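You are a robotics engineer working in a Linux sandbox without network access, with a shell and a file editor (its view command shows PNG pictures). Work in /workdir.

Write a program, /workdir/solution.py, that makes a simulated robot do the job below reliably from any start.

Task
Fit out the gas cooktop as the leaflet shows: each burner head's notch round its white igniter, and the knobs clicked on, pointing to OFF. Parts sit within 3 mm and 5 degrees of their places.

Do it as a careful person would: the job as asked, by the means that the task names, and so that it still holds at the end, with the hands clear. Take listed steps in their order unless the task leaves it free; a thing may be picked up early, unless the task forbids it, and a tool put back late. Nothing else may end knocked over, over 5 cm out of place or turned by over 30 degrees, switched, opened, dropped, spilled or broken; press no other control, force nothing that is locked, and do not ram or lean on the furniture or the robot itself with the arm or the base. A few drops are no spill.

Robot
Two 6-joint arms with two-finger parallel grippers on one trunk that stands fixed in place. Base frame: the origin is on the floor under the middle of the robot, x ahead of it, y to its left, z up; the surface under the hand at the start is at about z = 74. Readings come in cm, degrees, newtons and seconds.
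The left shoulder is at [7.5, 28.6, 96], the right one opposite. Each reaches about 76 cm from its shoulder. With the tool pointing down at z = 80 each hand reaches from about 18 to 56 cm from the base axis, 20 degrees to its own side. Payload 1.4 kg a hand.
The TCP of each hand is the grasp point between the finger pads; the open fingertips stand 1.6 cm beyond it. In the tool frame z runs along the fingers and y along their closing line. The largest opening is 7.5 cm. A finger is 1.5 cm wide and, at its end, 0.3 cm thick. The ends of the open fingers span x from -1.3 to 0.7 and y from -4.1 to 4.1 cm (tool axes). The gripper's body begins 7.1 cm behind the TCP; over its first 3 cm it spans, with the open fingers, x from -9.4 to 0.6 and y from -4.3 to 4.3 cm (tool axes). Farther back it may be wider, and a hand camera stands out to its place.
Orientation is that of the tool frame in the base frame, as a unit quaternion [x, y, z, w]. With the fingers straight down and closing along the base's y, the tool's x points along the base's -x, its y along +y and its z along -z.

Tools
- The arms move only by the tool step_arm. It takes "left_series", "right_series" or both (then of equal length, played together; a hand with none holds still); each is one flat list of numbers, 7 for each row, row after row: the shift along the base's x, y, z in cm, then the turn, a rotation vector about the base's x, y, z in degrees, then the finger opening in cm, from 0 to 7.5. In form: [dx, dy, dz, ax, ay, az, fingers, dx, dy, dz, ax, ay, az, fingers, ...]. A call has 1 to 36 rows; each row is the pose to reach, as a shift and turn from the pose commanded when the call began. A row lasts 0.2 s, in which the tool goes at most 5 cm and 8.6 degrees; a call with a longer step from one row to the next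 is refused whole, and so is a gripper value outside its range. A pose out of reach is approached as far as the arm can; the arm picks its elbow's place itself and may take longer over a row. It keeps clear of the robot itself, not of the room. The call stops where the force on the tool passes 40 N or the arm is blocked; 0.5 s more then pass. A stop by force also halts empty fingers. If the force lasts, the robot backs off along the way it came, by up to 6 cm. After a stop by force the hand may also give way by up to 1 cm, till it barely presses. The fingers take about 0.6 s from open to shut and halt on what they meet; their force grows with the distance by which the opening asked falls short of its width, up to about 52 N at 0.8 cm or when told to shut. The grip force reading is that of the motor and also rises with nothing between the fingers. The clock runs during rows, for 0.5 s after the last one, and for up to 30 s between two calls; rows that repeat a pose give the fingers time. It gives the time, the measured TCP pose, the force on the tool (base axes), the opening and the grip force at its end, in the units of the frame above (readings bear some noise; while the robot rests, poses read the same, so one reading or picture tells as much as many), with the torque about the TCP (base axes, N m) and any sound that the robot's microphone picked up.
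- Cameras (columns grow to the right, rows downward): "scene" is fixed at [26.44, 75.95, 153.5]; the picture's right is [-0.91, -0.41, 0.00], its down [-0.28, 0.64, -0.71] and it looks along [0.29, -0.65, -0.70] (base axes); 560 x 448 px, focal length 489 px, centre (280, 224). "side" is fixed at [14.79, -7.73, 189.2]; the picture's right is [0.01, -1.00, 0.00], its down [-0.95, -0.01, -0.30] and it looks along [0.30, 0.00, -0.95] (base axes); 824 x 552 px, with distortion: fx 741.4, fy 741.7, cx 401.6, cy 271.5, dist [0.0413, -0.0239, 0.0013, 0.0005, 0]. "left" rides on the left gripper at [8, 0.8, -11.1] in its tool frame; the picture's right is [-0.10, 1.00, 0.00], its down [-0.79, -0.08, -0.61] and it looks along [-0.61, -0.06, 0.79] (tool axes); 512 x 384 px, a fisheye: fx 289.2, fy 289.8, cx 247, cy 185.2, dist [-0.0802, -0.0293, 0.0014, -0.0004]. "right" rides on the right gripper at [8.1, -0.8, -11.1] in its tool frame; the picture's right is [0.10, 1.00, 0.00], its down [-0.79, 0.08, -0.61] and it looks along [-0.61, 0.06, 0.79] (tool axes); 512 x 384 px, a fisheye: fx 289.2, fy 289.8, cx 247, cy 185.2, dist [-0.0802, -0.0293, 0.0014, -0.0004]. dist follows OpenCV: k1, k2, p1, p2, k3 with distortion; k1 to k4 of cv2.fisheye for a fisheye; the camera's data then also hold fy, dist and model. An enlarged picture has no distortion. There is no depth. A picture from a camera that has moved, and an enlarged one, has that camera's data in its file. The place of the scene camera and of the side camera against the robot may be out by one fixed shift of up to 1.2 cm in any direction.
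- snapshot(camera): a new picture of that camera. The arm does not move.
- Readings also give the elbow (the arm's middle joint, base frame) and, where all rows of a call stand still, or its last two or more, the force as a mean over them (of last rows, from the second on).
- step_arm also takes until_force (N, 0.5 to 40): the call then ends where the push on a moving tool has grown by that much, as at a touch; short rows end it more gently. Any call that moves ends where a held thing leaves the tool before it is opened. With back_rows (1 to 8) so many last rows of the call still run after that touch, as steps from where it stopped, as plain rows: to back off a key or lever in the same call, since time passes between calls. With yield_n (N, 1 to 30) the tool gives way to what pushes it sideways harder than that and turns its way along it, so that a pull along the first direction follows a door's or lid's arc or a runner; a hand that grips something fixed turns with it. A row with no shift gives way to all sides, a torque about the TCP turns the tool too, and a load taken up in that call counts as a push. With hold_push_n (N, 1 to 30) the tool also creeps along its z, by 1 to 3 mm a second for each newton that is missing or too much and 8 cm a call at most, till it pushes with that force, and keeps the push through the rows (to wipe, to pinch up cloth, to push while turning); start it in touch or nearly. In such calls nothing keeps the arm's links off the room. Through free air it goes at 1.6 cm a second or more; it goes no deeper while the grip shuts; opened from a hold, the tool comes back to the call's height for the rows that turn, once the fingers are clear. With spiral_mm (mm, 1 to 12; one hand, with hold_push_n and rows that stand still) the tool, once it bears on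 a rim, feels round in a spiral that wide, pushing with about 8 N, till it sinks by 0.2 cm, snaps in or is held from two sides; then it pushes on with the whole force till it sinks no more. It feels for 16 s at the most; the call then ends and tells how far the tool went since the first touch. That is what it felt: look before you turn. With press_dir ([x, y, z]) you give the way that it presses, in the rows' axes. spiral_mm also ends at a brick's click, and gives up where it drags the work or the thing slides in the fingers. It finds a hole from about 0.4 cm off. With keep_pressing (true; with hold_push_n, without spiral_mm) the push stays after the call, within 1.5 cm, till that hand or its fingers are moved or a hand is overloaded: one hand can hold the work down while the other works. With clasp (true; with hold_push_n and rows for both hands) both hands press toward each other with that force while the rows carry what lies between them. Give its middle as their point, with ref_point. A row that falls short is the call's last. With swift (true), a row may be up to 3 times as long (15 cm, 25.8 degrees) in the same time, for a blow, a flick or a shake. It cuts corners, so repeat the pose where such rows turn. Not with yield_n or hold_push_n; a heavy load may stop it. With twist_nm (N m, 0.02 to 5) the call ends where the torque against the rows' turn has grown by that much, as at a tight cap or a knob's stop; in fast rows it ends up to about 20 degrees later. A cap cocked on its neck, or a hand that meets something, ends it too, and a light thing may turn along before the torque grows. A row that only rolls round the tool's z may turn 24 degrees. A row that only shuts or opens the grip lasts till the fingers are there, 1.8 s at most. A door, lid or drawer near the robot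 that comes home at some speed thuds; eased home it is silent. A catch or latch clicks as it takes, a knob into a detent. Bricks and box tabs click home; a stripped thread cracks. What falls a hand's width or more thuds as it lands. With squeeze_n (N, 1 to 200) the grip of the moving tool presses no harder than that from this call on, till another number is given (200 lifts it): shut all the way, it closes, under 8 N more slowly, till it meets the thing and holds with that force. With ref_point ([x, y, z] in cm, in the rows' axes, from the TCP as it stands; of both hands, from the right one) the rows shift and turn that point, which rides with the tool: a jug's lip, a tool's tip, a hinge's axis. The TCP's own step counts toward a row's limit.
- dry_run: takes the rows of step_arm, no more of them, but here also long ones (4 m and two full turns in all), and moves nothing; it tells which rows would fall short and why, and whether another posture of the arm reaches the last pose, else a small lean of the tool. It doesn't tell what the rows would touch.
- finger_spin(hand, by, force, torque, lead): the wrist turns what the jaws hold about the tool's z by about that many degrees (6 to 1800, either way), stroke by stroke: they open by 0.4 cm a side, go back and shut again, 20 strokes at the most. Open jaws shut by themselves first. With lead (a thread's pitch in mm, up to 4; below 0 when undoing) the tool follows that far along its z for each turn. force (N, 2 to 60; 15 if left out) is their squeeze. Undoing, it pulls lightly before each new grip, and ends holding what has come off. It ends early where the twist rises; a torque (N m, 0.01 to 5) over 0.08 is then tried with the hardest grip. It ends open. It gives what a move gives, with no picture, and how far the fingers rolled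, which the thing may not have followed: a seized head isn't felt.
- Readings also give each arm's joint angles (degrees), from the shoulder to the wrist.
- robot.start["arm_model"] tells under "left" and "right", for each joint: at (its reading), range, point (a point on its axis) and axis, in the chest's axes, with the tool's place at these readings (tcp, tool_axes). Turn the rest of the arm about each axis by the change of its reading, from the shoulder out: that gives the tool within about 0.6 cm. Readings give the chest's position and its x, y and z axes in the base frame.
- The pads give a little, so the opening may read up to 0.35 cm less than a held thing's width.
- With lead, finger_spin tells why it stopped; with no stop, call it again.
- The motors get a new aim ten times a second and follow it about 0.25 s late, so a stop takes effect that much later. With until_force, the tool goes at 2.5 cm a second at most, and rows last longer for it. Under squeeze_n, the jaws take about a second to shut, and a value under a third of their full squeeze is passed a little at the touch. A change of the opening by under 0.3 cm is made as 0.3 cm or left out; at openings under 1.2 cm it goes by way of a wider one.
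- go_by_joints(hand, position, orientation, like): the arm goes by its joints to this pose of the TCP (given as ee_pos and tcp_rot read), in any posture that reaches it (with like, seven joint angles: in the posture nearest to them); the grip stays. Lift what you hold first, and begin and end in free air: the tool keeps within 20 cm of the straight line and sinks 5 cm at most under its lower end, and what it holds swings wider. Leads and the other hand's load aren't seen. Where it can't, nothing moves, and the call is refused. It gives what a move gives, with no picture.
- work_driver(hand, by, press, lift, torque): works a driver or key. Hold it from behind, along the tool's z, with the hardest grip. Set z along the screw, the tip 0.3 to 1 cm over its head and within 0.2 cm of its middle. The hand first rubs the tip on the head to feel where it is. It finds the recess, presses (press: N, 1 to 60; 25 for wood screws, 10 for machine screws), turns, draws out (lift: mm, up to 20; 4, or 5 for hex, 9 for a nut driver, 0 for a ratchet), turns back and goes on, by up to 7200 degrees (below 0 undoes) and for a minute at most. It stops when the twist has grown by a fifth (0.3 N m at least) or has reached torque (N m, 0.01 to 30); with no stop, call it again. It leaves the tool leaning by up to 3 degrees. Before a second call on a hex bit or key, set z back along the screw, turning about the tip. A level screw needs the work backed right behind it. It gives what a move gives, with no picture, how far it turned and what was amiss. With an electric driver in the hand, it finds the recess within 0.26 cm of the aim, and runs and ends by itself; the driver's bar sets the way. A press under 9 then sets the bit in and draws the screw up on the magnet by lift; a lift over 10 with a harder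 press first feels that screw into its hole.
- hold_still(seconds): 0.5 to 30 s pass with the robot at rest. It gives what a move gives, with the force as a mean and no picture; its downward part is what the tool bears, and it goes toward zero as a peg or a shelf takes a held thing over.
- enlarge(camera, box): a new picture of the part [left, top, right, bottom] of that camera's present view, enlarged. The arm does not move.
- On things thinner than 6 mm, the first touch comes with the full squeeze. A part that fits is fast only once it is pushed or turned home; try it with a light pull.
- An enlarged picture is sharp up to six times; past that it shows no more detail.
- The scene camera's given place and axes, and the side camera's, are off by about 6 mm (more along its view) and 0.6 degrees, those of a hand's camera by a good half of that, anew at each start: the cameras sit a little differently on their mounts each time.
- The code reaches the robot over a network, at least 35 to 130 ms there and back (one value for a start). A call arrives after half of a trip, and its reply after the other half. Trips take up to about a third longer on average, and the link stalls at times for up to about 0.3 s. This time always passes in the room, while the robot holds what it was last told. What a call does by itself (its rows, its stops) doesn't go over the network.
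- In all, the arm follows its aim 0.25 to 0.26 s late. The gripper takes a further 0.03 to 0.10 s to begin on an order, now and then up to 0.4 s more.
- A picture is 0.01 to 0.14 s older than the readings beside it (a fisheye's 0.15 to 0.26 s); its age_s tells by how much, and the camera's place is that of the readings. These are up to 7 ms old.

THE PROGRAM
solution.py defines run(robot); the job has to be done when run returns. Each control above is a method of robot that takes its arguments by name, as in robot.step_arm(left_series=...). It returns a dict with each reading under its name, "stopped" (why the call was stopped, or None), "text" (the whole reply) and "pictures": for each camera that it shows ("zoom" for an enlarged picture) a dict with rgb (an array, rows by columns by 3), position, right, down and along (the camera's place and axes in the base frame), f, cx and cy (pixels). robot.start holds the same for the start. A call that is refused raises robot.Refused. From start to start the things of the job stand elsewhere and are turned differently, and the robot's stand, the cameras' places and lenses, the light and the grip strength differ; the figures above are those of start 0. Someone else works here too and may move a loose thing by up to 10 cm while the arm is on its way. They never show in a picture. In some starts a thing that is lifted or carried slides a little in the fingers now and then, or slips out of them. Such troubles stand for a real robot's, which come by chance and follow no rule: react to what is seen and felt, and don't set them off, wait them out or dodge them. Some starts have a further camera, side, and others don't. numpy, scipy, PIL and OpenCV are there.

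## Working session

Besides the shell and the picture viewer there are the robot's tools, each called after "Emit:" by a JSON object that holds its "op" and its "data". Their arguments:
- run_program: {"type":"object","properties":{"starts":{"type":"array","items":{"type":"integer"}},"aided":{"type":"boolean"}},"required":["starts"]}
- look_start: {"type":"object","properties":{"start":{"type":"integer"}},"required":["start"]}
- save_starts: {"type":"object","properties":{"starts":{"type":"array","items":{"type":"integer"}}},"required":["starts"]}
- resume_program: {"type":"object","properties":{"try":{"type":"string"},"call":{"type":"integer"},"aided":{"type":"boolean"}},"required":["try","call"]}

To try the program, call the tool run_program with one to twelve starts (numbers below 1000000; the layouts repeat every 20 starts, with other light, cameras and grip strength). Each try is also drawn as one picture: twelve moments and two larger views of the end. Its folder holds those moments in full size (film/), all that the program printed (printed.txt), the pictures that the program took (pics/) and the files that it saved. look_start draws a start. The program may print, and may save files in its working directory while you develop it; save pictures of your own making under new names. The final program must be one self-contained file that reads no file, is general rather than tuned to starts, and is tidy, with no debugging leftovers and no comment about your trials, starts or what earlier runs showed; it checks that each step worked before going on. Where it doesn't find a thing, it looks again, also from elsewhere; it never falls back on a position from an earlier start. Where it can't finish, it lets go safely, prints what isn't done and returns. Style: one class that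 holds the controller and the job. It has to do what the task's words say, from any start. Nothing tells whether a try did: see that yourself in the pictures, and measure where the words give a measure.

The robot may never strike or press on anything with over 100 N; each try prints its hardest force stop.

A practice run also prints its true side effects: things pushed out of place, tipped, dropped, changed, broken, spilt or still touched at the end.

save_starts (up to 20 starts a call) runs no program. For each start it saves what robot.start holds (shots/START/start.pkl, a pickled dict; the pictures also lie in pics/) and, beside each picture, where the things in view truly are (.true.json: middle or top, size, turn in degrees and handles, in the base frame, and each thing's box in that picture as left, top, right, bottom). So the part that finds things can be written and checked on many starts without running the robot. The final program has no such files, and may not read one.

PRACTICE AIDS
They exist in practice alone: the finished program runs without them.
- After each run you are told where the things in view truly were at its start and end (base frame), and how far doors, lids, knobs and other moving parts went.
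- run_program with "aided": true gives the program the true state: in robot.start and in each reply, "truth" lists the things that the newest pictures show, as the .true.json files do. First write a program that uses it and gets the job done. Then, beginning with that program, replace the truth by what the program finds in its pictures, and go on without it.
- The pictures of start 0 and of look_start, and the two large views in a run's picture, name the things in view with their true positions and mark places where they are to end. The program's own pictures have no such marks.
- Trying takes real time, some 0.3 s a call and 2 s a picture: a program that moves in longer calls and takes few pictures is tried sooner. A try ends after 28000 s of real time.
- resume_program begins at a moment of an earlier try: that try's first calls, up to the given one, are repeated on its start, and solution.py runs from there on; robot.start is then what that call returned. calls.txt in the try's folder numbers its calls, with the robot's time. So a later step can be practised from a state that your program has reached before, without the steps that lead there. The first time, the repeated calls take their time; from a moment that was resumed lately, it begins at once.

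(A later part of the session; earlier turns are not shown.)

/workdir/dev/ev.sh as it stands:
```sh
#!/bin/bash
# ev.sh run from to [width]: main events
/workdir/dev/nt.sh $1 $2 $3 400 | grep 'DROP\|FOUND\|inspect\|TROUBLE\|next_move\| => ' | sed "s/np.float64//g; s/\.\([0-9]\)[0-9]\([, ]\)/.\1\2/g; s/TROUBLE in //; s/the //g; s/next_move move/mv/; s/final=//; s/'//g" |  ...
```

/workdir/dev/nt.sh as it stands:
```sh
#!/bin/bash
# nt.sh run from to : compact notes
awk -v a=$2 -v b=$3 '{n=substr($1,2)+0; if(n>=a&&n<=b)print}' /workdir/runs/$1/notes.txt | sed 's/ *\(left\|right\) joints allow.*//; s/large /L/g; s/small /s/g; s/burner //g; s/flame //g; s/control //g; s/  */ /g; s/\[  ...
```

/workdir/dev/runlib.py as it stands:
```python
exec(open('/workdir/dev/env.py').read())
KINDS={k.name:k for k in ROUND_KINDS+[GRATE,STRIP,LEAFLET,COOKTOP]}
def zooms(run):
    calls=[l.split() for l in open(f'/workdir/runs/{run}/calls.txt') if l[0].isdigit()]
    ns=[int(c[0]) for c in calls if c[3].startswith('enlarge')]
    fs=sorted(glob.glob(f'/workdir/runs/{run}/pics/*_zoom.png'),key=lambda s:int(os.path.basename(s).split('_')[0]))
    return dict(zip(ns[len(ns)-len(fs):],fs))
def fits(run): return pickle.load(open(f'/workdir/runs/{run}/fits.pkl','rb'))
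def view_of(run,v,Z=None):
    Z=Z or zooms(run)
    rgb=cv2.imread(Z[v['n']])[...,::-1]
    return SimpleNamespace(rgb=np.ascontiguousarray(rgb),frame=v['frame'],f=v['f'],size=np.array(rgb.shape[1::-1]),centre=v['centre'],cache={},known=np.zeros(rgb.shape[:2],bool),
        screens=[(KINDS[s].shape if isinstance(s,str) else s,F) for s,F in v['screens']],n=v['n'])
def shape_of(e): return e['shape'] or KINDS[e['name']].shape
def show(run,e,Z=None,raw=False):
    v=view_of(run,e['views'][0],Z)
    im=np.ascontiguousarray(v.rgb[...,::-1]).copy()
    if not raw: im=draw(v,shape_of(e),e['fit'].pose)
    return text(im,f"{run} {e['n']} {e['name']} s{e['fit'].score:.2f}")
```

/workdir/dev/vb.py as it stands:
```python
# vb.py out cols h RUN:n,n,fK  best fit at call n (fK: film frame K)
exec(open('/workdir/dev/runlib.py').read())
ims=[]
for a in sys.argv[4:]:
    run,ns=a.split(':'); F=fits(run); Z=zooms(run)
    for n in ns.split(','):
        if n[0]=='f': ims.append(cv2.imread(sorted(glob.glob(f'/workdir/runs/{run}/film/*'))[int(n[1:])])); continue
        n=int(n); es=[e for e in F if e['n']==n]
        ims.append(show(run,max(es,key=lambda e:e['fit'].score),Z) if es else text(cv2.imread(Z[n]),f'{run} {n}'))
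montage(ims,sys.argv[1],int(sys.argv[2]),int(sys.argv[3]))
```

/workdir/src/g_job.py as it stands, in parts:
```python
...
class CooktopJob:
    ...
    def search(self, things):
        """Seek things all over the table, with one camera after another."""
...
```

```bash
cd /workdir && dev/nt.sh 023_start402 764 800 150 | grep -v 'find [Ls][hrc]' | head -70; python3 dev/vb.py tmp/a.png 4 330 023_start402:296,297,373,374,769,770,777,778
```

```text
[764] next_move move 31.8 left T(67.24,19.28,77.32 h-14.5 t35.0) -> T(35.58,0.00,77.32 h-0.0 t35.0) final=False
[764] approach left knob T(-0.27,-0.32,3.32 h50.0 t35.0)
[764] travel left T(67.24,19.28,77.32 h-14.5 t35.0)
[765] ~l n3 d[0. 0. 4.68] r0.0 got[-0.03 -0.03 4.8 ] F[-0.1 1.2 -0.6] w5.33/0.0 
[766] ~l n14 d[23.62 11.19 0.47] r58.0 got[23.12 10.44 1.09] F[-1.1 1.2 1.3] w5.33/0.1 left hand out of reach, approached as far as the arm can: row 1
[767] ~l n6 d[0.5 0.75 -4.85] r2.9 got[-0.27 0.8 -6.25] F[1.9 -0.6 0. ] w5.33/0.1 
[768] ~l n5 d[0.77 -0.05 1.4 ] r2.4 got[0.73 -0.13 1.57] F[3.4 -0.8 0. ] w5.33/0.0 
[769] find knob s0.43 c68 d[0.15 0.84 0.08] r[1.2 -0. 0.1] 0.8s
[769] yaw 0 ev4.5
[770] find knob s0.43 c46 d[0.05 0.68 0.19] r[0. 0.7 0.3] 0.5s
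[770] yaw 0 ev4.4
[770] !! TROUBLE in approach the knob is not where it was 
[770] recover
[770] check_table
[770] unconfirmed [('knob', '(67.65,19.17,74.00 y-64.5 l0.0)', True)]
[770] travel left T(-4.00,60.00,94.00 h108.0 t0.0)
[771] ~l n25 d[-34.02 47.85 4.71] r67.6 got[-33.55 48.05 4.87] F[0.9 0.7 0. ] w5.33/0.1 
[772] ~l n22 d[-37.79 -6.41 4.12] r59.0 got[-37.76 -6.49 4.29] F[1.3 -0.6 0.1] w5.33/0.1 
[772] unconfirmed [('knob', '(67.65,19.17,74.00 y-64.5 l0.0)', True)]
[772] survey scene [1] [1]
[774] find knob s0.73 c161 d[-0.02 0.03 -0.05] r[0. 0.2 0. ] 0.2s
[774] yaw -64 ev17.7
[774] examine scene knob (67.65,19.17,74.00 y0.0 l0.0) -> ('(67.65,19.17,74.00 y-64.4 l0.0)', np.float64(0.77), 'truth[1.25 -0.37 -0.02] y-65 l0')
[774] FOUND scene knob (67.65,19.17,74.00 y-64.4 l0.0) truth[1.25 -0.37 -0.02] y-65 l0
[774] -> [0]
[774] next_move move 39.7 left T(67.24,19.27,77.32 h-14.4 t35.0) -> T(35.58,0.00,77.32 h-0.0 t35.0) final=False
[774] approach left knob T(-0.27,-0.32,3.32 h50.0 t35.0)
[774] travel left T(67.24,19.27,77.32 h-14.4 t35.0)
[775] ~l n25 d[43.78 3.33 -8.2 ] r67.4 got[43.71 3.23 -8.17] F[-2. -1.8 -0.3] w5.33/0.0 
[776] ~l n25 d[27.58 -44.81 -1.13] r59.2 got[27.29 -44.7 -1.78] F[0.6 0.4 -0.4] w5.33/0.0 
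[777] find cooktop s0.40 c25 d[0.08 0.54 -0.13] r[1.5 0.9 -1.3] 0.8s
[778] find cooktop s0.40 c24 d[-0.29 0.68 -0.21] r[2.5 1.9 -2.2] 0.5s
[778] !! TROUBLE in approach nothing near the knob can be seen 
[778] recover
[779] ~l n5 d[0. 0. 1.31] r0.0 got[0.25 -0.03 1.91] F[-1.6 -1.2 0.1] w5.33/0.1 
[779] check_table
[780] next_move move 47.7 left T(67.24,19.27,77.32 h-14.4 t35.0) -> T(35.58,0.00,77.32 h-0.0 t35.0) final=False
[780] approach left knob T(-0.27,-0.32,3.32 h50.0 t35.0)
[780] travel left T(67.24,19.27,77.32 h-14.4 t35.0)
[781] ~l n7 d[0.11 0.02 -1.29] r0.4 got[0.04 0.01 -1.07] F[-2.9 -0.3 -0.7] w5.33/0.1 
[782] find knob s0.50 c74 d[0.02 0.8 -0.02] r[0.7 0.1 -0.3] 1.0s
[782] yaw 0 ev6.6
[783] find knob s0.46 c47 d[0.05 0.83 -0.05] r[0.7 0.2 -0.3] 0.7s
[783] yaw 0 ev6.9
[783] !! TROUBLE in approach the knob is not where it was 
[783] recover
[783] check_table
[783] unconfirmed [('knob', '(67.65,19.17,74.00 y-64.4 l0.0)', True)]
[783] travel left T(-4.00,60.00,94.00 h108.0 t0.0)
[784] ~l n25 d[-34.03 47.78 4.69] r67.5 got[-34.19 47.87 4.44] F[0.6 2.3 0.1] w5.33/0.1 
[785] ~l n22 d[-37.76 -6.41 4.1 ] r59.0 got[-37.59 -6.34 4.12] F[-1.2 0.8 0. ] w5.33/0.0 
[785] unconfirmed [('knob', '(67.65,19.17,74.00 y-64.4 l0.0)', True)]
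[785] survey scene [1] [1]
[787] find knob s0.73 c161 d[-0.03 0.04 -0.05] r[0.1 0.2 -0. ] 0.2s
[787] yaw -64 ev17.7
[787] examine scene knob (67.65,19.17,74.00 y0.0 l0.0) -> ('(67.65,19.17,74.00 y-64.5 l0.0)', np.float64(0.79), 'truth[1.25 -0.37 -0.02] y-65 l0')
[787] FOUND scene knob (67.65,19.17,74.00 y-64.5 l0.0) truth[1.25 -0.37 -0.02] y-65 l0
[787] -> [0]
[787] next_move move 55.7 left T(67.24,19.27,77.32 h-14.5 t35.0) -> T(35.58,0.00,77.32 h-0.0 t35.0) final=False
[787] approach left knob T(-0.27,-0.32,3.32 h50.0 t35.0)
[787] travel left T(67.24,19.27,77.32 h-14.5 t35.0)
[788] ~l n25 d[44.1 3.58 -7.91] r67.2 got[44.02 3.27 -7.7 ] F[-1.6 -1.9 -0.2] w5.33/0.0 
[789] ~l n25 d[27.75 -45.1 -0.87] r59.1 got[27.94 -44.86 -0.92] F[-2.8 0. -0.1] w5.33/0.1 
[789] travel left T(65.51,19.66,83.52 h-14.3 t35.3)
[790] ~l n5 d[-1.85 0.46 0. ] r0.0 got[-2.11 0.45 -0.28] F[3.2 -0.9 0.6] w5.33/0.0 
[791] find cooktop s0.32 c34 d[0.57 -0.52 1.09] r[4.8 -1.6 -3.3] 0.8s
[792] find cooktop s0.45 c37 d[0.47 0.42 -0.05] r[-0.5 -1.7 0.4] 0.6s
[792] !! TROUBLE in approach nothing near the knob can be seen 
[792] recover
[793] ~l n5 d[0. 0. 0.81] r0.0 got[0.21 -0.09 0.89] F[1.2 -1.5 0.2] w5.33/0.0 
```

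View /workdir/tmp/a.png

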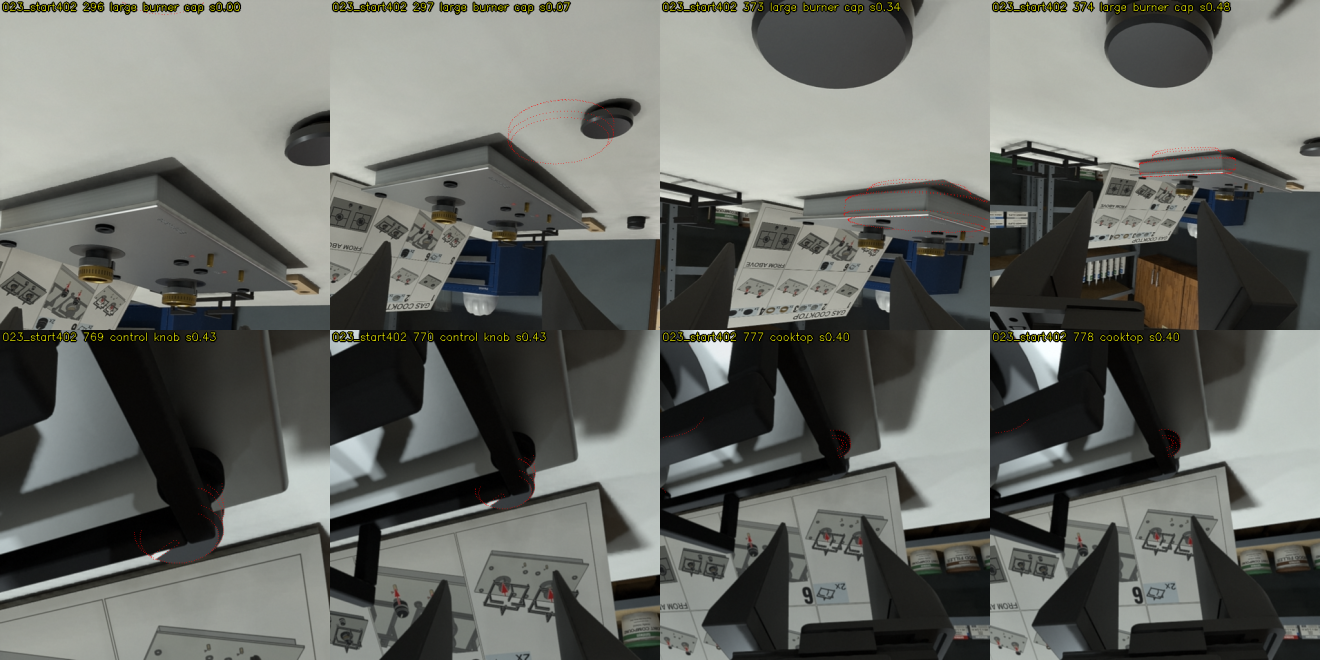

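```bash
cd /workdir && dev/nt.sh 023_start402 525 562 150 | grep -v 'find [Ls][hr]' | head -60; dev/ev.sh 023_start427 0 3000 150 | grep -n knob | head -14
```

```text
[525] ~r n2 d[0. 0. 0.] r0.0 got[-0.01 0.1 0.04] F[-0.8 -0.9 -0.1] w4.34/58.8 
[526] find scap s0.73 c538 d[0.14 -0.09 0.03] r[0.1 -0. 0. ] 1.0s
[526] held T(24.83,-5.86,75.42 h0.1 t1.5) in tool [-0.1 0.06 0.84] [0.77 -0.01 0.63] truth[1.37 -0.26 -0.02] y-180 l180
[526] set_down (35.87,-29.31,76.21 y-144.6 l87.2)
[526] travel right T(35.85,-28.82,76.90 h100.0 t42.1)
[527] ~r n3 d[0. 0. 3.63] r0.0 got[-0.03 0.05 3.37] F[-0.4 -0.2 -1.5] w4.34/58.9 
[528] ~r n17 d[11.57 -22.77 4.67] r96.5 got[11.48 -22.55 4.86] F[-0.3 -0.2 -1.1] w4.34/59.3 
[529] find scap s0.81 c594 d[0.02 0.07 0.04] r[-0.1 0.2 0. ] 0.3s
[529] held (35.81,-29.13,78.91 y-144.5 l88.2) in tool [-0.11 0.04 0.92] [0.77 -0.01 0.64] truth[2.46 0.22 4.37] y96 l87
[530] ~r n7 d[0.06 -0.17 -1.11] r1.1 got[0.08 -0.2 -1.29] F[-0.6 0.3 0.5] w4.34/59.2 
[530] sink right 5
[531] ~r n2 d[0. 0. -0.5] r0.0 got[0.02 0.02 -0.45] F[0.3 0.3 -0.1] w4.34/59.0 
[532] ~r n2 d[0. 0. -0.5] r0.0 got[0.02 0. -0.48] F[-0.5 -0.7 -0.4] w4.34/59.0 
[533] ~r n2 d[0. 0. -0.5] r0.0 got[0. 0.01 -0.49] F[0. 0.6 0.1] w4.34/59.2 
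[534] ~r n2 d[0. 0. -0.5] r0.0 got[-0.01 -0.04 -0.39] F[-0.6 -0.4 0.4] w4.34/59.1 
[535] ~r n2 d[0. 0. -0.5] r0.0 got[0.06 -0.01 -0.57] F[0.3 -0.1 -0.1] w4.34/59.3 
[536] ~r n2 d[0. 0. -0.5] r0.0 got[0.01 0. -0.47] F[-1.8 -0.4 0.8] w4.34/59.1 
[537] ~r n2 d[0. 0. -0.5] r0.0 got[0.06 0.01 -0.51] F[-0.6 -0.4 -0.2] w4.34/58.9 
[538] ~r n2 d[0. 0. -0.5] r0.0 got[0. -0.04 -0.47] F[-0.6 -0.4 -0.6] w4.34/59.0 
[539] ~r n2 d[0. 0. -0.5] r0.0 got[0.01 -0.07 -0.53] F[-0.9 0.1 -0.1] w4.34/58.5 
[540] ~r n2 d[0. 0. -0.5] r0.0 got[-0.05 0.04 -0.44] F[-0.7 -0.6 0.3] w4.34/58.6 
[541] ~r n2 d[0. 0. -0.28] r0.0 got[-0.06 0.04 -0.39] F[-0.2 -0.1 0. ] w4.34/59.1 
[541] -> True
[541] !! TROUBLE in set_down the table does not take the part's weight 
[541] recover
[541] set_down (35.87,-29.31,76.20 y-144.6 l86.9)
[541] travel right T(35.82,-28.77,76.96 h100.0 t42.5)
[542] ~r n4 d[0. 0. 6.3] r0.0 got[0.11 -0.01 6.03] F[0. -0.3 -1.5] w4.34/58.6 
[543] ~r n3 d[-0.19 0.08 0.27] r0.5 got[-0.14 0.13 0.39] F[-0.6 -1.2 0.2] w4.34/59.4 
[544] find scap s0.82 c592 d[-0.04 0.02 -0. ] r[0. -0. -0.] 0.3s
[544] held (35.96,-29.26,78.86 y-144.4 l86.8) in tool [-0.12 0. 0.92] [0.77 -0.01 0.63] truth[2.41 0.04 4.4 ] y93 l86
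[545] ~r n7 d[-0.08 -0.06 -1.06] r0.2 got[-0.24 -0.15 -0.94] F[-0.5 -0.1 0.5] w4.34/59.2 
[545] sink right 5
[546] ~r n2 d[0. 0. -0.5] r0.0 got[0.09 0.01 -0.48] F[-0.9 -0.5 -1.7] w4.34/58.9 
[547] ~r n2 d[0. 0. -0.5] r0.0 got[0.05 -0.06 -0.55] F[0.4 0.1 0.3] w4.34/58.6 
[548] ~r n2 d[0. 0. -0.5] r0.0 got[-0.02 0.04 -0.48] F[-1.6 0.2 -0.1] w4.34/59.0 
[549] ~r n2 d[0. 0. -0.5] r0.0 got[0.01 0.07 -0.48] F[-0.2 -0.1 0. ] w4.34/58.9 
[550] ~r n2 d[0. 0. -0.5] r0.0 got[-0.06 0.02 -0.57] F[-0.4 -0.1 -0.3] w4.34/59.0 
[551] ~r n2 d[0. 0. -0.5] r0.0 got[0.01 -0.02 -0.38] F[-0.9 -0.6 0.1] w4.34/58.8 
[552] ~r n2 d[0. 0. -0.5] r0.0 got[-0.02 -0.01 -0.5 ] F[-1.1 0.2 -0.1] w4.34/58.7 
[553] ~r n2 d[0. 0. -0.5] r0.0 got[0.05 -0.04 -0.52] F[0.5 -0.3 0.2] w4.34/58.9 
[554] ~r n2 d[0. 0. -0.5] r0.0 got[-0.05 0.04 -0.49] F[-0.6 0.3 -0.4] w4.34/58.6 
[555] ~r n2 d[0. 0. -0.5] r0.0 got[0.01 -0.02 -0.42] F[-1.4 -0.2 -0.2] w4.34/58.4 
[556] ~r n2 d[0. 0. -0.25] r0.0 got[-0.04 0.04 -0.26] F[-0.1 0.3 0.9] w4.34/59.0 
[556] -> True
[556] !! TROUBLE in set_down the table does not take the part's weight 
[556] give_up_held
[556] sink right 20
[557] ~r n2 d[0. 0. -0.5] r0.0 got[-0.01 -0.02 -0.5 ] F[-0.7 -0.6 0.8] w4.34/58.9 
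[558] ~r n2 d[0. 0. -0.5] r0.0 got[0.05 0.03 -0.18] F[0.7 1.1 9.1] w4.34/58.9 
[559] ~r n2 d[0. 0. -0.5] r0.0 got[0.1 -0.01 -0.09] F[0. 3.9 20.7] w4.34/59.0 
[560] ~r n2 d[0. 0. 0.63] r0.0 got[0.04 0. 0.16] F[0.5 3.2 7.2] w4.34/59.6 
[560] -> False
[560] release
[561] ~r n2 d[0. 0. 0.] r0.0 got[0.44 0.2 0.32] F[2.6 1.8 5.8] w6.23/0.0 
[562] ~r n3 d[0. 0. 4.45] r0.0 got[-0.43 -0.41 3.78] F[0.1 1.2 0.1] w6.26/0.0 
10:[45] FOUND scene knob (45.2,39.4,74.0 y161.4 l0.0) truth[1.0 -1.0 -0.02] y161 l0
11:[46] FOUND scene knob (50.3,23.9,74.0 y-70.4 l0.0) truth[1.0 -1.0 -0.02] y-70 l0
59:[551] DROP knob tumble 98 (44.3,42.8,84.7 y-26.1 l97.0)
62:[819] => [(knob, (44.1,3.4,77.6 y-0.1 l0.9), True, truth[1.0 -1. 0.01] y0 l0)]
63:[1033] !! carry no knob is within reach for sburners stem 
64:[1246] !! carry no knob is within reach for sburners stem 
65:[1458] !! carry no knob is within reach for sburners stem 
66:[1677] !! carry no knob is within reach for sburners stem 
67:[1891] !! carry no knob is within reach for sburners stem 
68:[2102] !! carry no knob is within reach for sburners stem 
```

```bash
cd /workdir && cat > tmp/zj.py <<'E'
import glob,re,numpy as np
ap=[];sd=[];ins=[]
for f in sorted(glob.glob('runs/0[12]*/notes.txt')):
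    L=open(f,errors='ignore').read().split('\n'); mode=None
    for l in L:
        if re.search(r'\] +approach ',l): mode='ap'
        elif re.search(r'\] +set_down ',l): mode='sd'
        elif re.search(r'\] +insert ',l): mode='in'
        m=re.search(r'find (.*) s([\d.]+) c\d+ d\[(.*?)\]',l)
        if m and float(m[2])>0.55:
            d=np.array(m[3].split(),float)
            if mode=='ap' : ap.append((d[2],f[5:17],l[:6])); mode=None
            if mode=='in' and m[1]=='cooktop': ins.append((d[2],f[5:17],l[:6])); mode=None
        m=re.search(r'held .* truth\[(.*?)\]',l)
        if m and mode=='sd': sd.append((-float(m[1].split()[2]),f[5:17],l[:6])); mode=None
for n,a in (('approach',ap),('insert',ins),('setdown',sd)):
    z=np.array([x[0] for x in a]); print(n,len(z),np.percentile(z,[0,1,5,50,95,99,100]).round(2),sorted(a)[-4:])
E
python3 tmp/zj.py; dev/nt.sh 023_start427 540 562 170 | grep -v 'find ' | head -30
```

```text
approach 734 [-5.53 -1.35 -0.78 -0.02  0.99  1.66  2.99] [(np.float64(2.48), '021_start416', '[117] '), (np.float64(2.8), '020_start203', '[95]  '), (np.float64(2.93), '023_start403', '[724] '), (np.float64(2.99), '023_start403', '[710] ')]
insert 461 [-1.37 -0.8  -0.39  0.02  0.73  1.1   1.55] [(np.float64(1.15), '023_start403', '[191] '), (np.float64(1.28), '018_start112', '[149] '), (np.float64(1.45), '020_start206', '[83]  '), (np.float64(1.55), '020_start216', '[439] ')]
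setdown 142 [-5.48 -4.39 -0.96 -0.02  0.37  2.    4.15] [(0.51, '020_start214', '[314] '), (1.49, '020_start206', '[351] '), (2.35, '020_start214', '[419] '), (4.15, '018_start112', '[406] ')]
[540] ~l n24 d[49.45 -20.82 -13.49] r35.3 got[49.45 -21.09 -13.32] F[-1.6 -0.3 0.3] w5.28/0.0 
[541] err [-1.32 0.61 0.31] [1.06 0.7 -2.11]
[541] pick left knob T(-0.06,0.37,2.06 h-80.0 t25.0)
[542] ~l n7 d[0.12 0.52 -2.21] r2.4 got[-0.03 0.63 -2.21] F[-0.3 -0.7 -0.6] w5.28/0.0 
[543] err [-1.35 0.65 0.35] [0.95 0.9 -2.11]
[544] ~l n2 d[0.18 -0.15 -2.82] r0.9 got[0.33 -0.12 -2.74] F[-0.9 0.5 1.2] w5.28/0.0 {'until_force': 15} 
[545] err [-1.41 0.76 0.43] [0.94 0.89 -2.11]
[546] ~l n2 d[-0.09 -0.14 -0.15] r0.0 got[-0.08 -0.05 -0.18] F[0.3 -0.4 1.3] w5.28/0.0 
[547] ~l n2 d[0. 0. 0.] r0.0 got[-0.07 -0.02 0. ] F[1.4 0.6 4. ] w3.42/53.8 
[548] held (45.17,39.41,74.14 y161.6 l0.2) in tool [0.59 -0.01 1.82] [-0.42 -0. -0.91] truth[1.03 -1.01 -0.16] y160 l0
[548] insert knob (44.12,3.46,77.70 y-0.1 l0.0)
[548] travel left T(43.73,40.82,84.50 h-105.8 t72.5)
[549] ~l n4 d[0. 0. 8.39] r0.0 got[-0.04 -0.07 8. ] F[1.6 -0.6 -0.4] w3.42/54.0 
[550] ~l n28 d[-9.43 -1.3 0.39] r114.1 got[-9.25 -1.37 0.45] F[-0.2 -0.3 0.1] w3.42/53.5 
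[551] ~l n20 d[8.07 3.01 0.07] r92.4 got[8.03 3.3 0.23] F[0. -0.3 -0.1] w3.42/53.8 
[551] DROP knob tumble 98 (44.38,42.88,84.72 y-26.1 l97.0)
[552] ~l n2 d[0. 0. 0.] r0.0 got[0. 0.01 0. ] F[0.2 -0.6 0.9] w7.49/0.1 heard: thud
[553] ~l n4 d[0. 0. 0.] r0.0 got[0. 0. 0.] F[0.2 0. -0.5] w7.49/0.1 heard: thud, thud
[554] ~l n2 d[0. 0. 2.] r0.0 got[-0.05 -0.02 1.75] F[0.4 1.2 -1.2] w7.49/0.1 
[555] ~l n2 d[0. 0. 0.] r0.0 got[-0.04 0.03 0.06] F[1. -0.3 -0.1] w0.0/38.6 
[555] !! TROUBLE in insert forced drop 
[555] recover
[555] give_up_held
[556] ~l n4 d[0. 0. 8.52] r0.0 got[0.22 -0.1 8.38] F[-0.1 0.7 -1. ] w0.0/37.9 
[556] check_table
[557] unconfirmed [('knob', '(44.29,42.90,86.54 y-26.5 l97.3)', True), ('knob', '(50.37,23.97,74.00 y-70.4 l0.0)', False)]
[557] travel left T(-4.00,60.00,94.00 h108.0 t0.0)
[558] ~l n28 d[-28.75 8.61 -0.48] r116.6 got[-28.98 8.44 -0.13] F[1.1 -0.2 -0.9] w0.0/37.9 
[559] ~l n25 d[-18.44 8. -0.43] r105.3 got[-18.4 7.99 -0.56] F[0.8 -1.9 -0.3] w0.0/38.8 
[560] ~l n2 d[-0.81 2.44 0. ] r0.0 got[-0.83 2.38 -0.08] F[1.3 -1.5 0.1] w0.0/38.3 
```

```bash
cd /workdir && dev/nt.sh 018_start112 396 412 170 | grep -v 'find ' | head -24; echo; dev/nt.sh 020_start214 412 426 170 | grep -v 'find ' | head -24; grep -l 'limit at 40' runs/0[12]*/notes.txt | while read f; do echo $f $(grep -c 'TROUBLE.*limit at 40' $f); done
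```

```text
[396] err [0.46 -0.65 -0.36] [1.47 1.18 -1.42]
[397] ~r n2 d[0.19 0.08 -1.74] r0.7 got[0.19 0.1 -1.92] F[-3.1 0.7 0.5] w2.76/0.1 {'until_force': 15} 
[398] err [0.45 -0.69 -0.43] [1.56 1.12 -1.42]
[399] ~r n2 d[0. 0.01 0.24] r0.0 got[0.03 0. 0.08] F[1.1 -0.6 -0.2] w2.76/0.1 
[400] ~r n2 d[-0.03 0.01 0.16] r0.0 got[-0.02 -0.01 0.07] F[1.1 0.4 -2. ] w2.76/0.0 
[401] ~r n2 d[0. 0. 0.] r0.0 got[-0.05 0.01 -0.03] F[2.2 -0.3 -0.3] w0.68/56.5 
[402] held (74.99,-35.34,74.11 y5.5 l0.1) in tool [2.7 -0.02 6.17] [-0.82 0. -0.57] truth[-0.78 0.64 -0.05] y-174 l0
[402] insert grate (58.13,-7.59,77.60 y0.1 l0.0)
[402] travel right T(54.62,-7.59,83.35 h0.1 t55.1)
[403] ~r n5 d[0. 0. 10.18] r0.0 got[0.15 0.15 10.16] F[2. 0. -1.3] w0.0/43.1 stopped in row 5 (right hand): the held thing left the tool; the commanded pose is now the me
[403] !! TROUBLE in travel the right arm was stopped: stopped in row 5 (right hand): the held thing left the tool; the commanded pose is now the measured one 
[403] recover
[403] set_down (52.00,-36.00,74.00 y30.0 l0.0)
[403] travel right T(48.95,-37.75,79.75 h30.0 t55.1)
[404] ~r n10 d[-22.93 -2.43 -7.98] r24.5 got[-22.92 -2.58 -7.99] F[0. -0.5 -0.8] w0.0/43.1 
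[406] held (51.64,-34.66,78.24 y31.9 l8.8) in tool [1.1 1.47 5.57] [-0.86 0.13 -0.49] truth[20.21 -0.87 -4.15] y-167 l0
[407] err [0.41 -0.32 -0.19] [1.57 1.48 -1.31]
[408] ~r n8 d[0.45 -2. -4.06] r8.8 got[0.37 -1.76 -4.06] F[-1.1 -0.1 0.8] w0.0/43.4 
[408] sink right 2.70
[409] ~r n2 d[0. 0. -0.5] r0.0 got[-0.01 0.04 -0.45] F[-0.9 -0.5 1.5] w0.0/43.1 
[410] ~r n2 d[0. 0. -0.5] r0.0 got[-0.05 0.01 -0.64] F[0. 1.3 0.8] w0.0/43.0 
[411] ~r n2 d[0. 0. -0.5] r0.0 got[-0.01 0.04 -0.41] F[-1.5 -0.3 2.8] w0.0/43.1 
[412] ~r n2 d[0. 0. -0.5] r0.0 got[0.15 -0.29 -0.23] F[-3.7 -0.8 15.9] w0.0/43.6 

[412] ~l n2 d[0.02 0.08 -2.81] r0.1 got[-0.12 0.05 -2.75] F[-0.4 -0.4 0.2] w5.34/0.1 {'until_force': 15} 
[413] err [-0.1 0.01 0.11] [0.81 0.91 1.47]
[414] ~l n2 d[0. 0. 0.] r0.0 got[-0.01 0.09 -0.06] F[-0.1 0.3 1.1] w3.48/52.3 
[415] yaw 2 ev11.3
[415] held (55.66,16.09,74.04 y-162.0 l0.1) in tool [0.65 0.04 2. ] [-0.65 0. -0.76] truth[-0.16 0.01 -0.05] y-162 l0
[415] set_down (36.00,0.00,74.00 y-70.0 l0.0)
[415] travel left T(35.27,-0.31,75.95 h19.4 t40.2)
[416] ~l n4 d[0. 0. 6.27] r0.0 got[0.17 -0.05 5.83] F[-0.9 0.5 -0.7] w3.48/52.9 
[417] ~l n21 d[-20.6 -17.25 0.14] r91.9 got[-20.71 -17.3 0.51] F[1.8 -1. 0.1] w3.48/52.8 
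[418] ~l n3 d[0.11 0.05 -4.17] r0.3 got[0.15 0.1 -4.06] F[0.4 0.4 -0.5] w3.48/52.6 
[419] yaw 0 ev6.9
[419] held (36.04,0.04,76.63 y-71.5 l0.3) in tool [0.63 0.03 1.99] [-0.64 0.01 -0.77] truth[3.16 15.15 -2.35] y56 l170
[420] ~l n7 d[-0.03 -0.07 -1.04] r1.5 got[-0.15 -0.04 -1.12] F[0.7 0.2 1. ] w3.48/53.0 
[420] sink left 5
[421] ~l n2 d[0. 0. -0.5] r0.0 got[-0.04 0.07 -0.51] F[0. 0.1 -0.5] w3.48/52.0 
[422] ~l n2 d[0. 0. -0.5] r0.0 got[-0.05 0.04 -0.58] F[-0.4 1. 0.7] w3.48/53.0 
[423] ~l n2 d[0. 0. -0.5] r0.0 got[0.05 0.05 -0.32] F[-2.1 0.4 3.6] w3.48/53.0 
[424] ~l n2 d[0. 0. -0.5] r0.0 got[0.19 0.07 -0.1 ] F[-5.2 0.3 11.1] w3.48/53.2 
[425] ~l n2 d[0. 0. 0.39] r0.0 got[0.02 -0.04 0.07] F[-2.1 0.4 4.9] w3.48/53.0 
[425] -> False
[426] yaw 0 ev6.0
[426] held (36.01,0.23,74.10 y-70.3 l1.1) in tool [0.68 0.03 1.93] [-0.67 0.01 -0.75] truth[3.17 14.99 0.18] y56 l170
[426] err [0.22 0.17 0.34] [0.94 -1.14 1.48]
[426] release
runs/023_start403/notes.txt 64
```

```bash
cd /workdir && dev/nt.sh 023_start402 676 697 210 | grep -v 'find ' | head -34; grep -h 'TROUBLE' runs/02[0-3]*/notes.txt | sed 's/.*TROUBLE in //; s/large \|small \|left \|right //g; s/row [0-9]*//' | cut -c1-80 | sort | uniq -c | sort -rn | head -30
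```

```text
[676] ~l n20 d[-3.49 4.36 0.92] r90.2 got[-3.55 4.06 1.16] F[0.1 1.1 -0.3] w3.41/58.5 
[676] DROP knob tumble 90 (29.39,37.39,84.52 y-5.7 l89.2)
[677] ~l n5 d[0. 0. 0.] r0.0 got[0.05 0. 0.03] F[-0.7 -0.1 0.2] w7.47/0.1 heard: thud
[678] ~l n7 d[0. 0. 0.] r0.0 got[-0.01 -0.01 -0.01] F[-0.4 0.7 0.5] w7.47/0.1 
[679] ~l n5 d[0. 0. 2.] r0.0 got[-0.05 0. 2.04] F[0. 0.5 -1.5] w7.47/0.1 
[680] ~l n5 d[0. 0. 0.] r0.0 got[-0.05 -0.02 0.05] F[1. 0.3 0.3] w0.0/44.0 
[680] !! TROUBLE in insert forced drop 
[680] recover
[680] give_up_held
[681] ~l n7 d[0. 0. 8.55] r0.0 got[0.03 0.1 3.22] F[0.7 0.3 -0.9] w0.0/44.2 left hand out of reach, approached as far as the arm can: row 2 (row 2: joint 4 at its end (1 is at the shoulder); short by 1.9 cm and
[682] ~l n6 d[0. 0. 5.17] r0.0 got[-0.06 0.08 0.23] F[1.3 0.2 -1.4] w0.0/44.2 left hand out of reach, approached as far as the arm can: row 1 (row 1: joint 4 at its end (1 is at the shoulder); short by 2.2 cm a
[683] ~l n6 d[0. 0. 4.94] r0.0 got[-0.04 0.07 0.32] F[0.6 -0.4 -0.5] w0.0/44.2 left hand out of reach, approached as far as the arm can: row 1 (row 1: joint 4 at its end (1 is at the shoulder); short by 2.3 cm 
[684] ~l n6 d[0. 0. 4.61] r0.0 got[-0.05 0.08 0.31] F[-0.4 -0.4 -0.9] w0.0/43.9 left hand out of reach, approached as far as the arm can: row 1 (row 1: joint 4 at its end (1 is at the shoulder); short by 2.0 cm
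[684] check_table
[685] unconfirmed [('knob', '(29.33,37.36,86.64 y-5.7 l89.7)', True)]
[685] travel left T(-4.00,60.00,94.00 h108.0 t0.0)
[686] ~l n6 d[0. 0. 4.18] r0.0 got[-0.02 0.09 0.33] F[0.5 -0.4 -1.1] w0.0/44.3 left hand out of reach, approached as far as the arm can: row 1 (row 1: joint 4 at its end (1 is at the shoulder); short by 1.8 cm 
[687] ~l n6 d[0.02 -0.09 3.85] r0.4 got[-0.05 0.05 0.26] F[0.1 -0.6 -1.3] w0.0/44.4 left hand out of reach, approached as far as the arm can: row 1 (row 1: joint 4 at its end (1 is at the shoulder); short by 1.
[688] ~l n6 d[0.07 -0.14 3.59] r0.4 got[-0.04 0.11 0.33] F[0.1 -0.8 -0.8] w0.0/43.8 left hand out of reach, approached as far as the arm can: row 1 (row 1: joint 4 at its end (1 is at the shoulder); short by 1.
[689] ~l n28 d[-20.82 10.94 3.34] r135.7 got[-0.1 0.16 0.24] F[0.6 -1.2 -0.8] w0.0/44.5 left hand out of reach, approached as far as the arm can: row 1 (row 1: joint 4 at its end (1 is at the shoulder); short b
[690] ~l n18 d[-12.71 13.68 0.05] r58.2 got[-0.06 0.05 -0.01] F[-0.9 0.6 0.7] w0.0/43.6 left hand out of reach, approached as far as the arm can: row 1 (row 1: joint 4 at its end (1 is at the shoulder); short b
[691] ~l n25 d[-26.69 19.53 1.64] r141.2 got[-9.05 6.6 1.25] F[0. -0.3 -0.1] w0.0/44.3 left hand out of reach, approached as far as the arm can: row 9 (row 9: the arm can't take that pose from this posture; sho
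[692] ~l n7 d[-6.67 4.88 0.41] r35.3 got[0.03 -0.01 0. ] F[-0.1 1.2 -0.6] w0.0/43.7 left hand out of reach, approached as far as the arm can: row 1 (row 1: the arm can't take that pose from this posture; short 
[693] ~l n23 d[-24.35 17.82 0.8 ] r129.2 got[0. 0. 0.] F[-0.3 -0.3 1.4] w0.0/44.1 left hand out of reach, approached as far as the arm can: row 1 (row 1: the arm would meet the robot's body; short by 1.4 cm and
[693] !! TROUBLE in travel the left arm does not get there 
[693] recover
[694] ~l n5 d[0. 0. 0.88] r0.0 got[-0.15 0.09 0.77] F[-0.1 0.1 0.5] w0.0/44.3 
[694] check_table
[695] unconfirmed [('knob', '(29.33,37.36,86.64 y-5.7 l89.7)', True)]
[695] travel left T(-4.00,60.00,94.00 h108.0 t0.0)
[696] ~l n6 d[0. 0. 3.01] r0.0 got[0.13 0.16 3.12] F[-0.7 -0.7 -0.9] w0.0/44.7 
[697] ~l n28 d[-11.17 8.41 -0.11] r145.9 got[-11.17 8.38 -0.22] F[-1.3 0.9 -0.4] w0.0/44.1 
     87 carry no burner head is within reach for the burner 
     64 travel the arm was stopped: stopped in  (hand): the force on the tool passed its
     61 insert forced drop 
     42 approach the control knob is not where it was 
     36 carry no control knob is within reach for the burner's stem 
     23 travel the arm was stopped: stopped in  (hand): the held thing the tool; the com
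     23 approach the burner head is not where it was 
     22 travel the arm does not get there 
     20 approach nothing near the control knob can be seen 
     19 carry no burner cap is within reach for the burner 
     14 set_down forced drop 
      6 approach the burner head is turned otherwise than it seemed 
      4 sight_held the burner head is not seen in the fingers 
      4 insert it is not seen how the control knob is turned 
      4 approach the burner cap is not where it was 
      3 release the hand does not rise 
      2 set_down the table does not take the part's weight 
      2 insert the arm was stopped: stopped in  (hand): the held thing the tool; the com
      2 approach the control knob is turned otherwise than it seemed 
      1 sight_held the flame ring is not seen in the fingers 
      1 set_down the flame ring has shifted too far in the fingers 
      1 pick the flame ring is not where it was 
      1 pick the fingers do not get round the control knob 
      1 pick the control knob is not where it was 
      1 pick the burner cap is not where it was 
      1 pick the burner cap is not in the fingers 
      1 pick the arm was stopped: stopped in  (hand): the force on the tool passed its l
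      1 pick the arm was stopped: stopped in  (hand): the force on the tool changed by a
      1 insert the burner grate has shifted too far in the fingers 
      1 approach the burner grate is not where it was 
```

```bash
cd /workdir && grep -c 'does not get there\|does not rise' runs/0[12]*/notes.txt | grep -v ':0' | tr '\n' ' '; echo; for r in $(grep -l 'does not get there' runs/02*/notes.txt); do echo $r; grep -B400 -m1 'TROUBLE.*does not get there' $r | grep ' travel ' | tail -2 | cut -c1-90;  grep -B3 -m1 'TROUBLE.*does not get there' $r | head -1| sed 's/  */ /g' | cut -c1-260; done
```

```text
runs/018_start105/notes.txt:1 runs/021_start403/notes.txt:5 runs/021_start414/notes.txt:5 runs/021_start416/notes.txt:2 runs/021_start505/notes.txt:4 runs/022_start403/notes.txt:3 runs/022_start414/notes.txt:3 runs/022_start418/notes.txt:1 runs/023_start402/notes.txt:1 runs/023_start403/notes.txt:1 
runs/021_start403/notes.txt
[66]   travel left T(14.00,58.00,97.00 h70.0 t0.0)
[69]    !! TROUBLE in travel the left arm does not get there 
[67] ~l n26 d[-16.48 38.51 4.28] r68.5 got[-8.09 5.95 0.87] F[ 0.5 -1.1 -0.8] w7.25/0.0 left hand out of reach, approached as far as the arm can: row 6 (row 6: joint 4 at its end (1 is at the shoulder); short by 2.5 cm and 6.0 degrees)
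runs/021_start414/notes.txt
[148]   travel left T(14.00,58.00,97.00 h70.0 t0.0)
[152]    !! TROUBLE in travel the left arm does not get there 
[150] ~l n7 d[2.47 8.65 0. ] r0.0 got[0.05 0.18 0.01] F[ 0.5 -0.8 -0.5] w7.29/0.0 left hand out of reach, approached as far as the arm can: row 1 (row 1: joint 4 at its end (1 is at the shoulder); short by 2.8 cm and 0.0 degrees)
runs/021_start416/notes.txt
[66]   travel right T(14.00,-58.00,97.00 h-70.0 t0.0)
[70]    !! TROUBLE in travel the right arm does not get there 
[68] ~r n10 d[ 5.04 -17.44 -0.04] r0.4 got[ 0.18 -0.34 -0.07] F[-0.5 0.4 -0.7] w7.28/0.1 right hand out of reach, approached as far as the arm can: row 1 (row 1: joint 4 at its end (1 is at the shoulder); short by 2.8 cm and 0.0 degrees)
runs/021_start505/notes.txt
[149]   travel right T(14.00,-58.00,97.00 h-70.0 t0.0)
[153]    !! TROUBLE in travel the right arm does not get there 
[151] ~r n5 d[ 3.3 -11.54 0. ] r0.0 got[ 0.1 -0.25 -0.07] F[-0.4 0.9 0.3] w7.1/0.1 right hand out of reach, approached as far as the arm can: row 1 (row 1: joint 4 at its end (1 is at the shoulder); short by 2.7 cm and 0.0 degrees)
runs/022_start403/notes.txt
[72]   travel left T(-4.00,60.00,94.00 h108.0 t0.0)
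[76]    !! TROUBLE in travel the left arm does not get there 
[74] ~l n5 d[-0.83 2.46 0.06] r0.0 got[-0.08 0.2 -0.05] F[-0.9 -0.4 0.9] w7.25/0.1 left hand out of reach, approached as far as the arm can: row 1 (row 1: joint 4 at its end (1 is at the shoulder); short by 2.3 cm and 0.0 degrees)
runs/022_start414/notes.txt
[73]   travel left T(-4.00,60.00,94.00 h108.0 t0.0)
[77]    !! TROUBLE in travel the left arm does not get there 
[75] ~l n10 d[-4.88 14.64 0. ] r0.0 got[-0.01 0.21 -0.03] F[ 0. -1. 1.2] w7.29/0.1 left hand out of reach, approached as far as the arm can: row 1 (row 1: joint 4 at its end (1 is at the shoulder); short by 2.4 cm and 0.0 degrees)
runs/023_start402/notes.txt
[685]   travel left T(-4.00,60.00,94.00 h108.0 t0.0)
[693]    !! TROUBLE in travel the left arm does not get there 
[691] ~l n25 d[-26.69 19.53 1.64] r141.2 got[-9.05 6.6 1.25] F[ 0. -0.3 -0.1] w0.0/44.3 left hand out of reach, approached as far as the arm can: row 9 (row 9: the arm can't take that pose from this posture; short by 1.3 cm and 6.0 degrees)
runs/023_start403/notes.txt
[69]   travel left T(-4.00,60.00,94.00 h108.0 t0.0)
[76]    !! TROUBLE in travel the left arm does not get there 
[74] ~l n5 d[-0.83 2.45 0.05] r0.0 got[-0.32 0.65 -0.15] F[0.6 0.1 0. ] w0.0/44.4 left hand out of reach, approached as far as the arm can: row 1 (row 1: joint 4 at its end (1 is at the shoulder); short by 1.9 cm and 0.0 degrees)
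```

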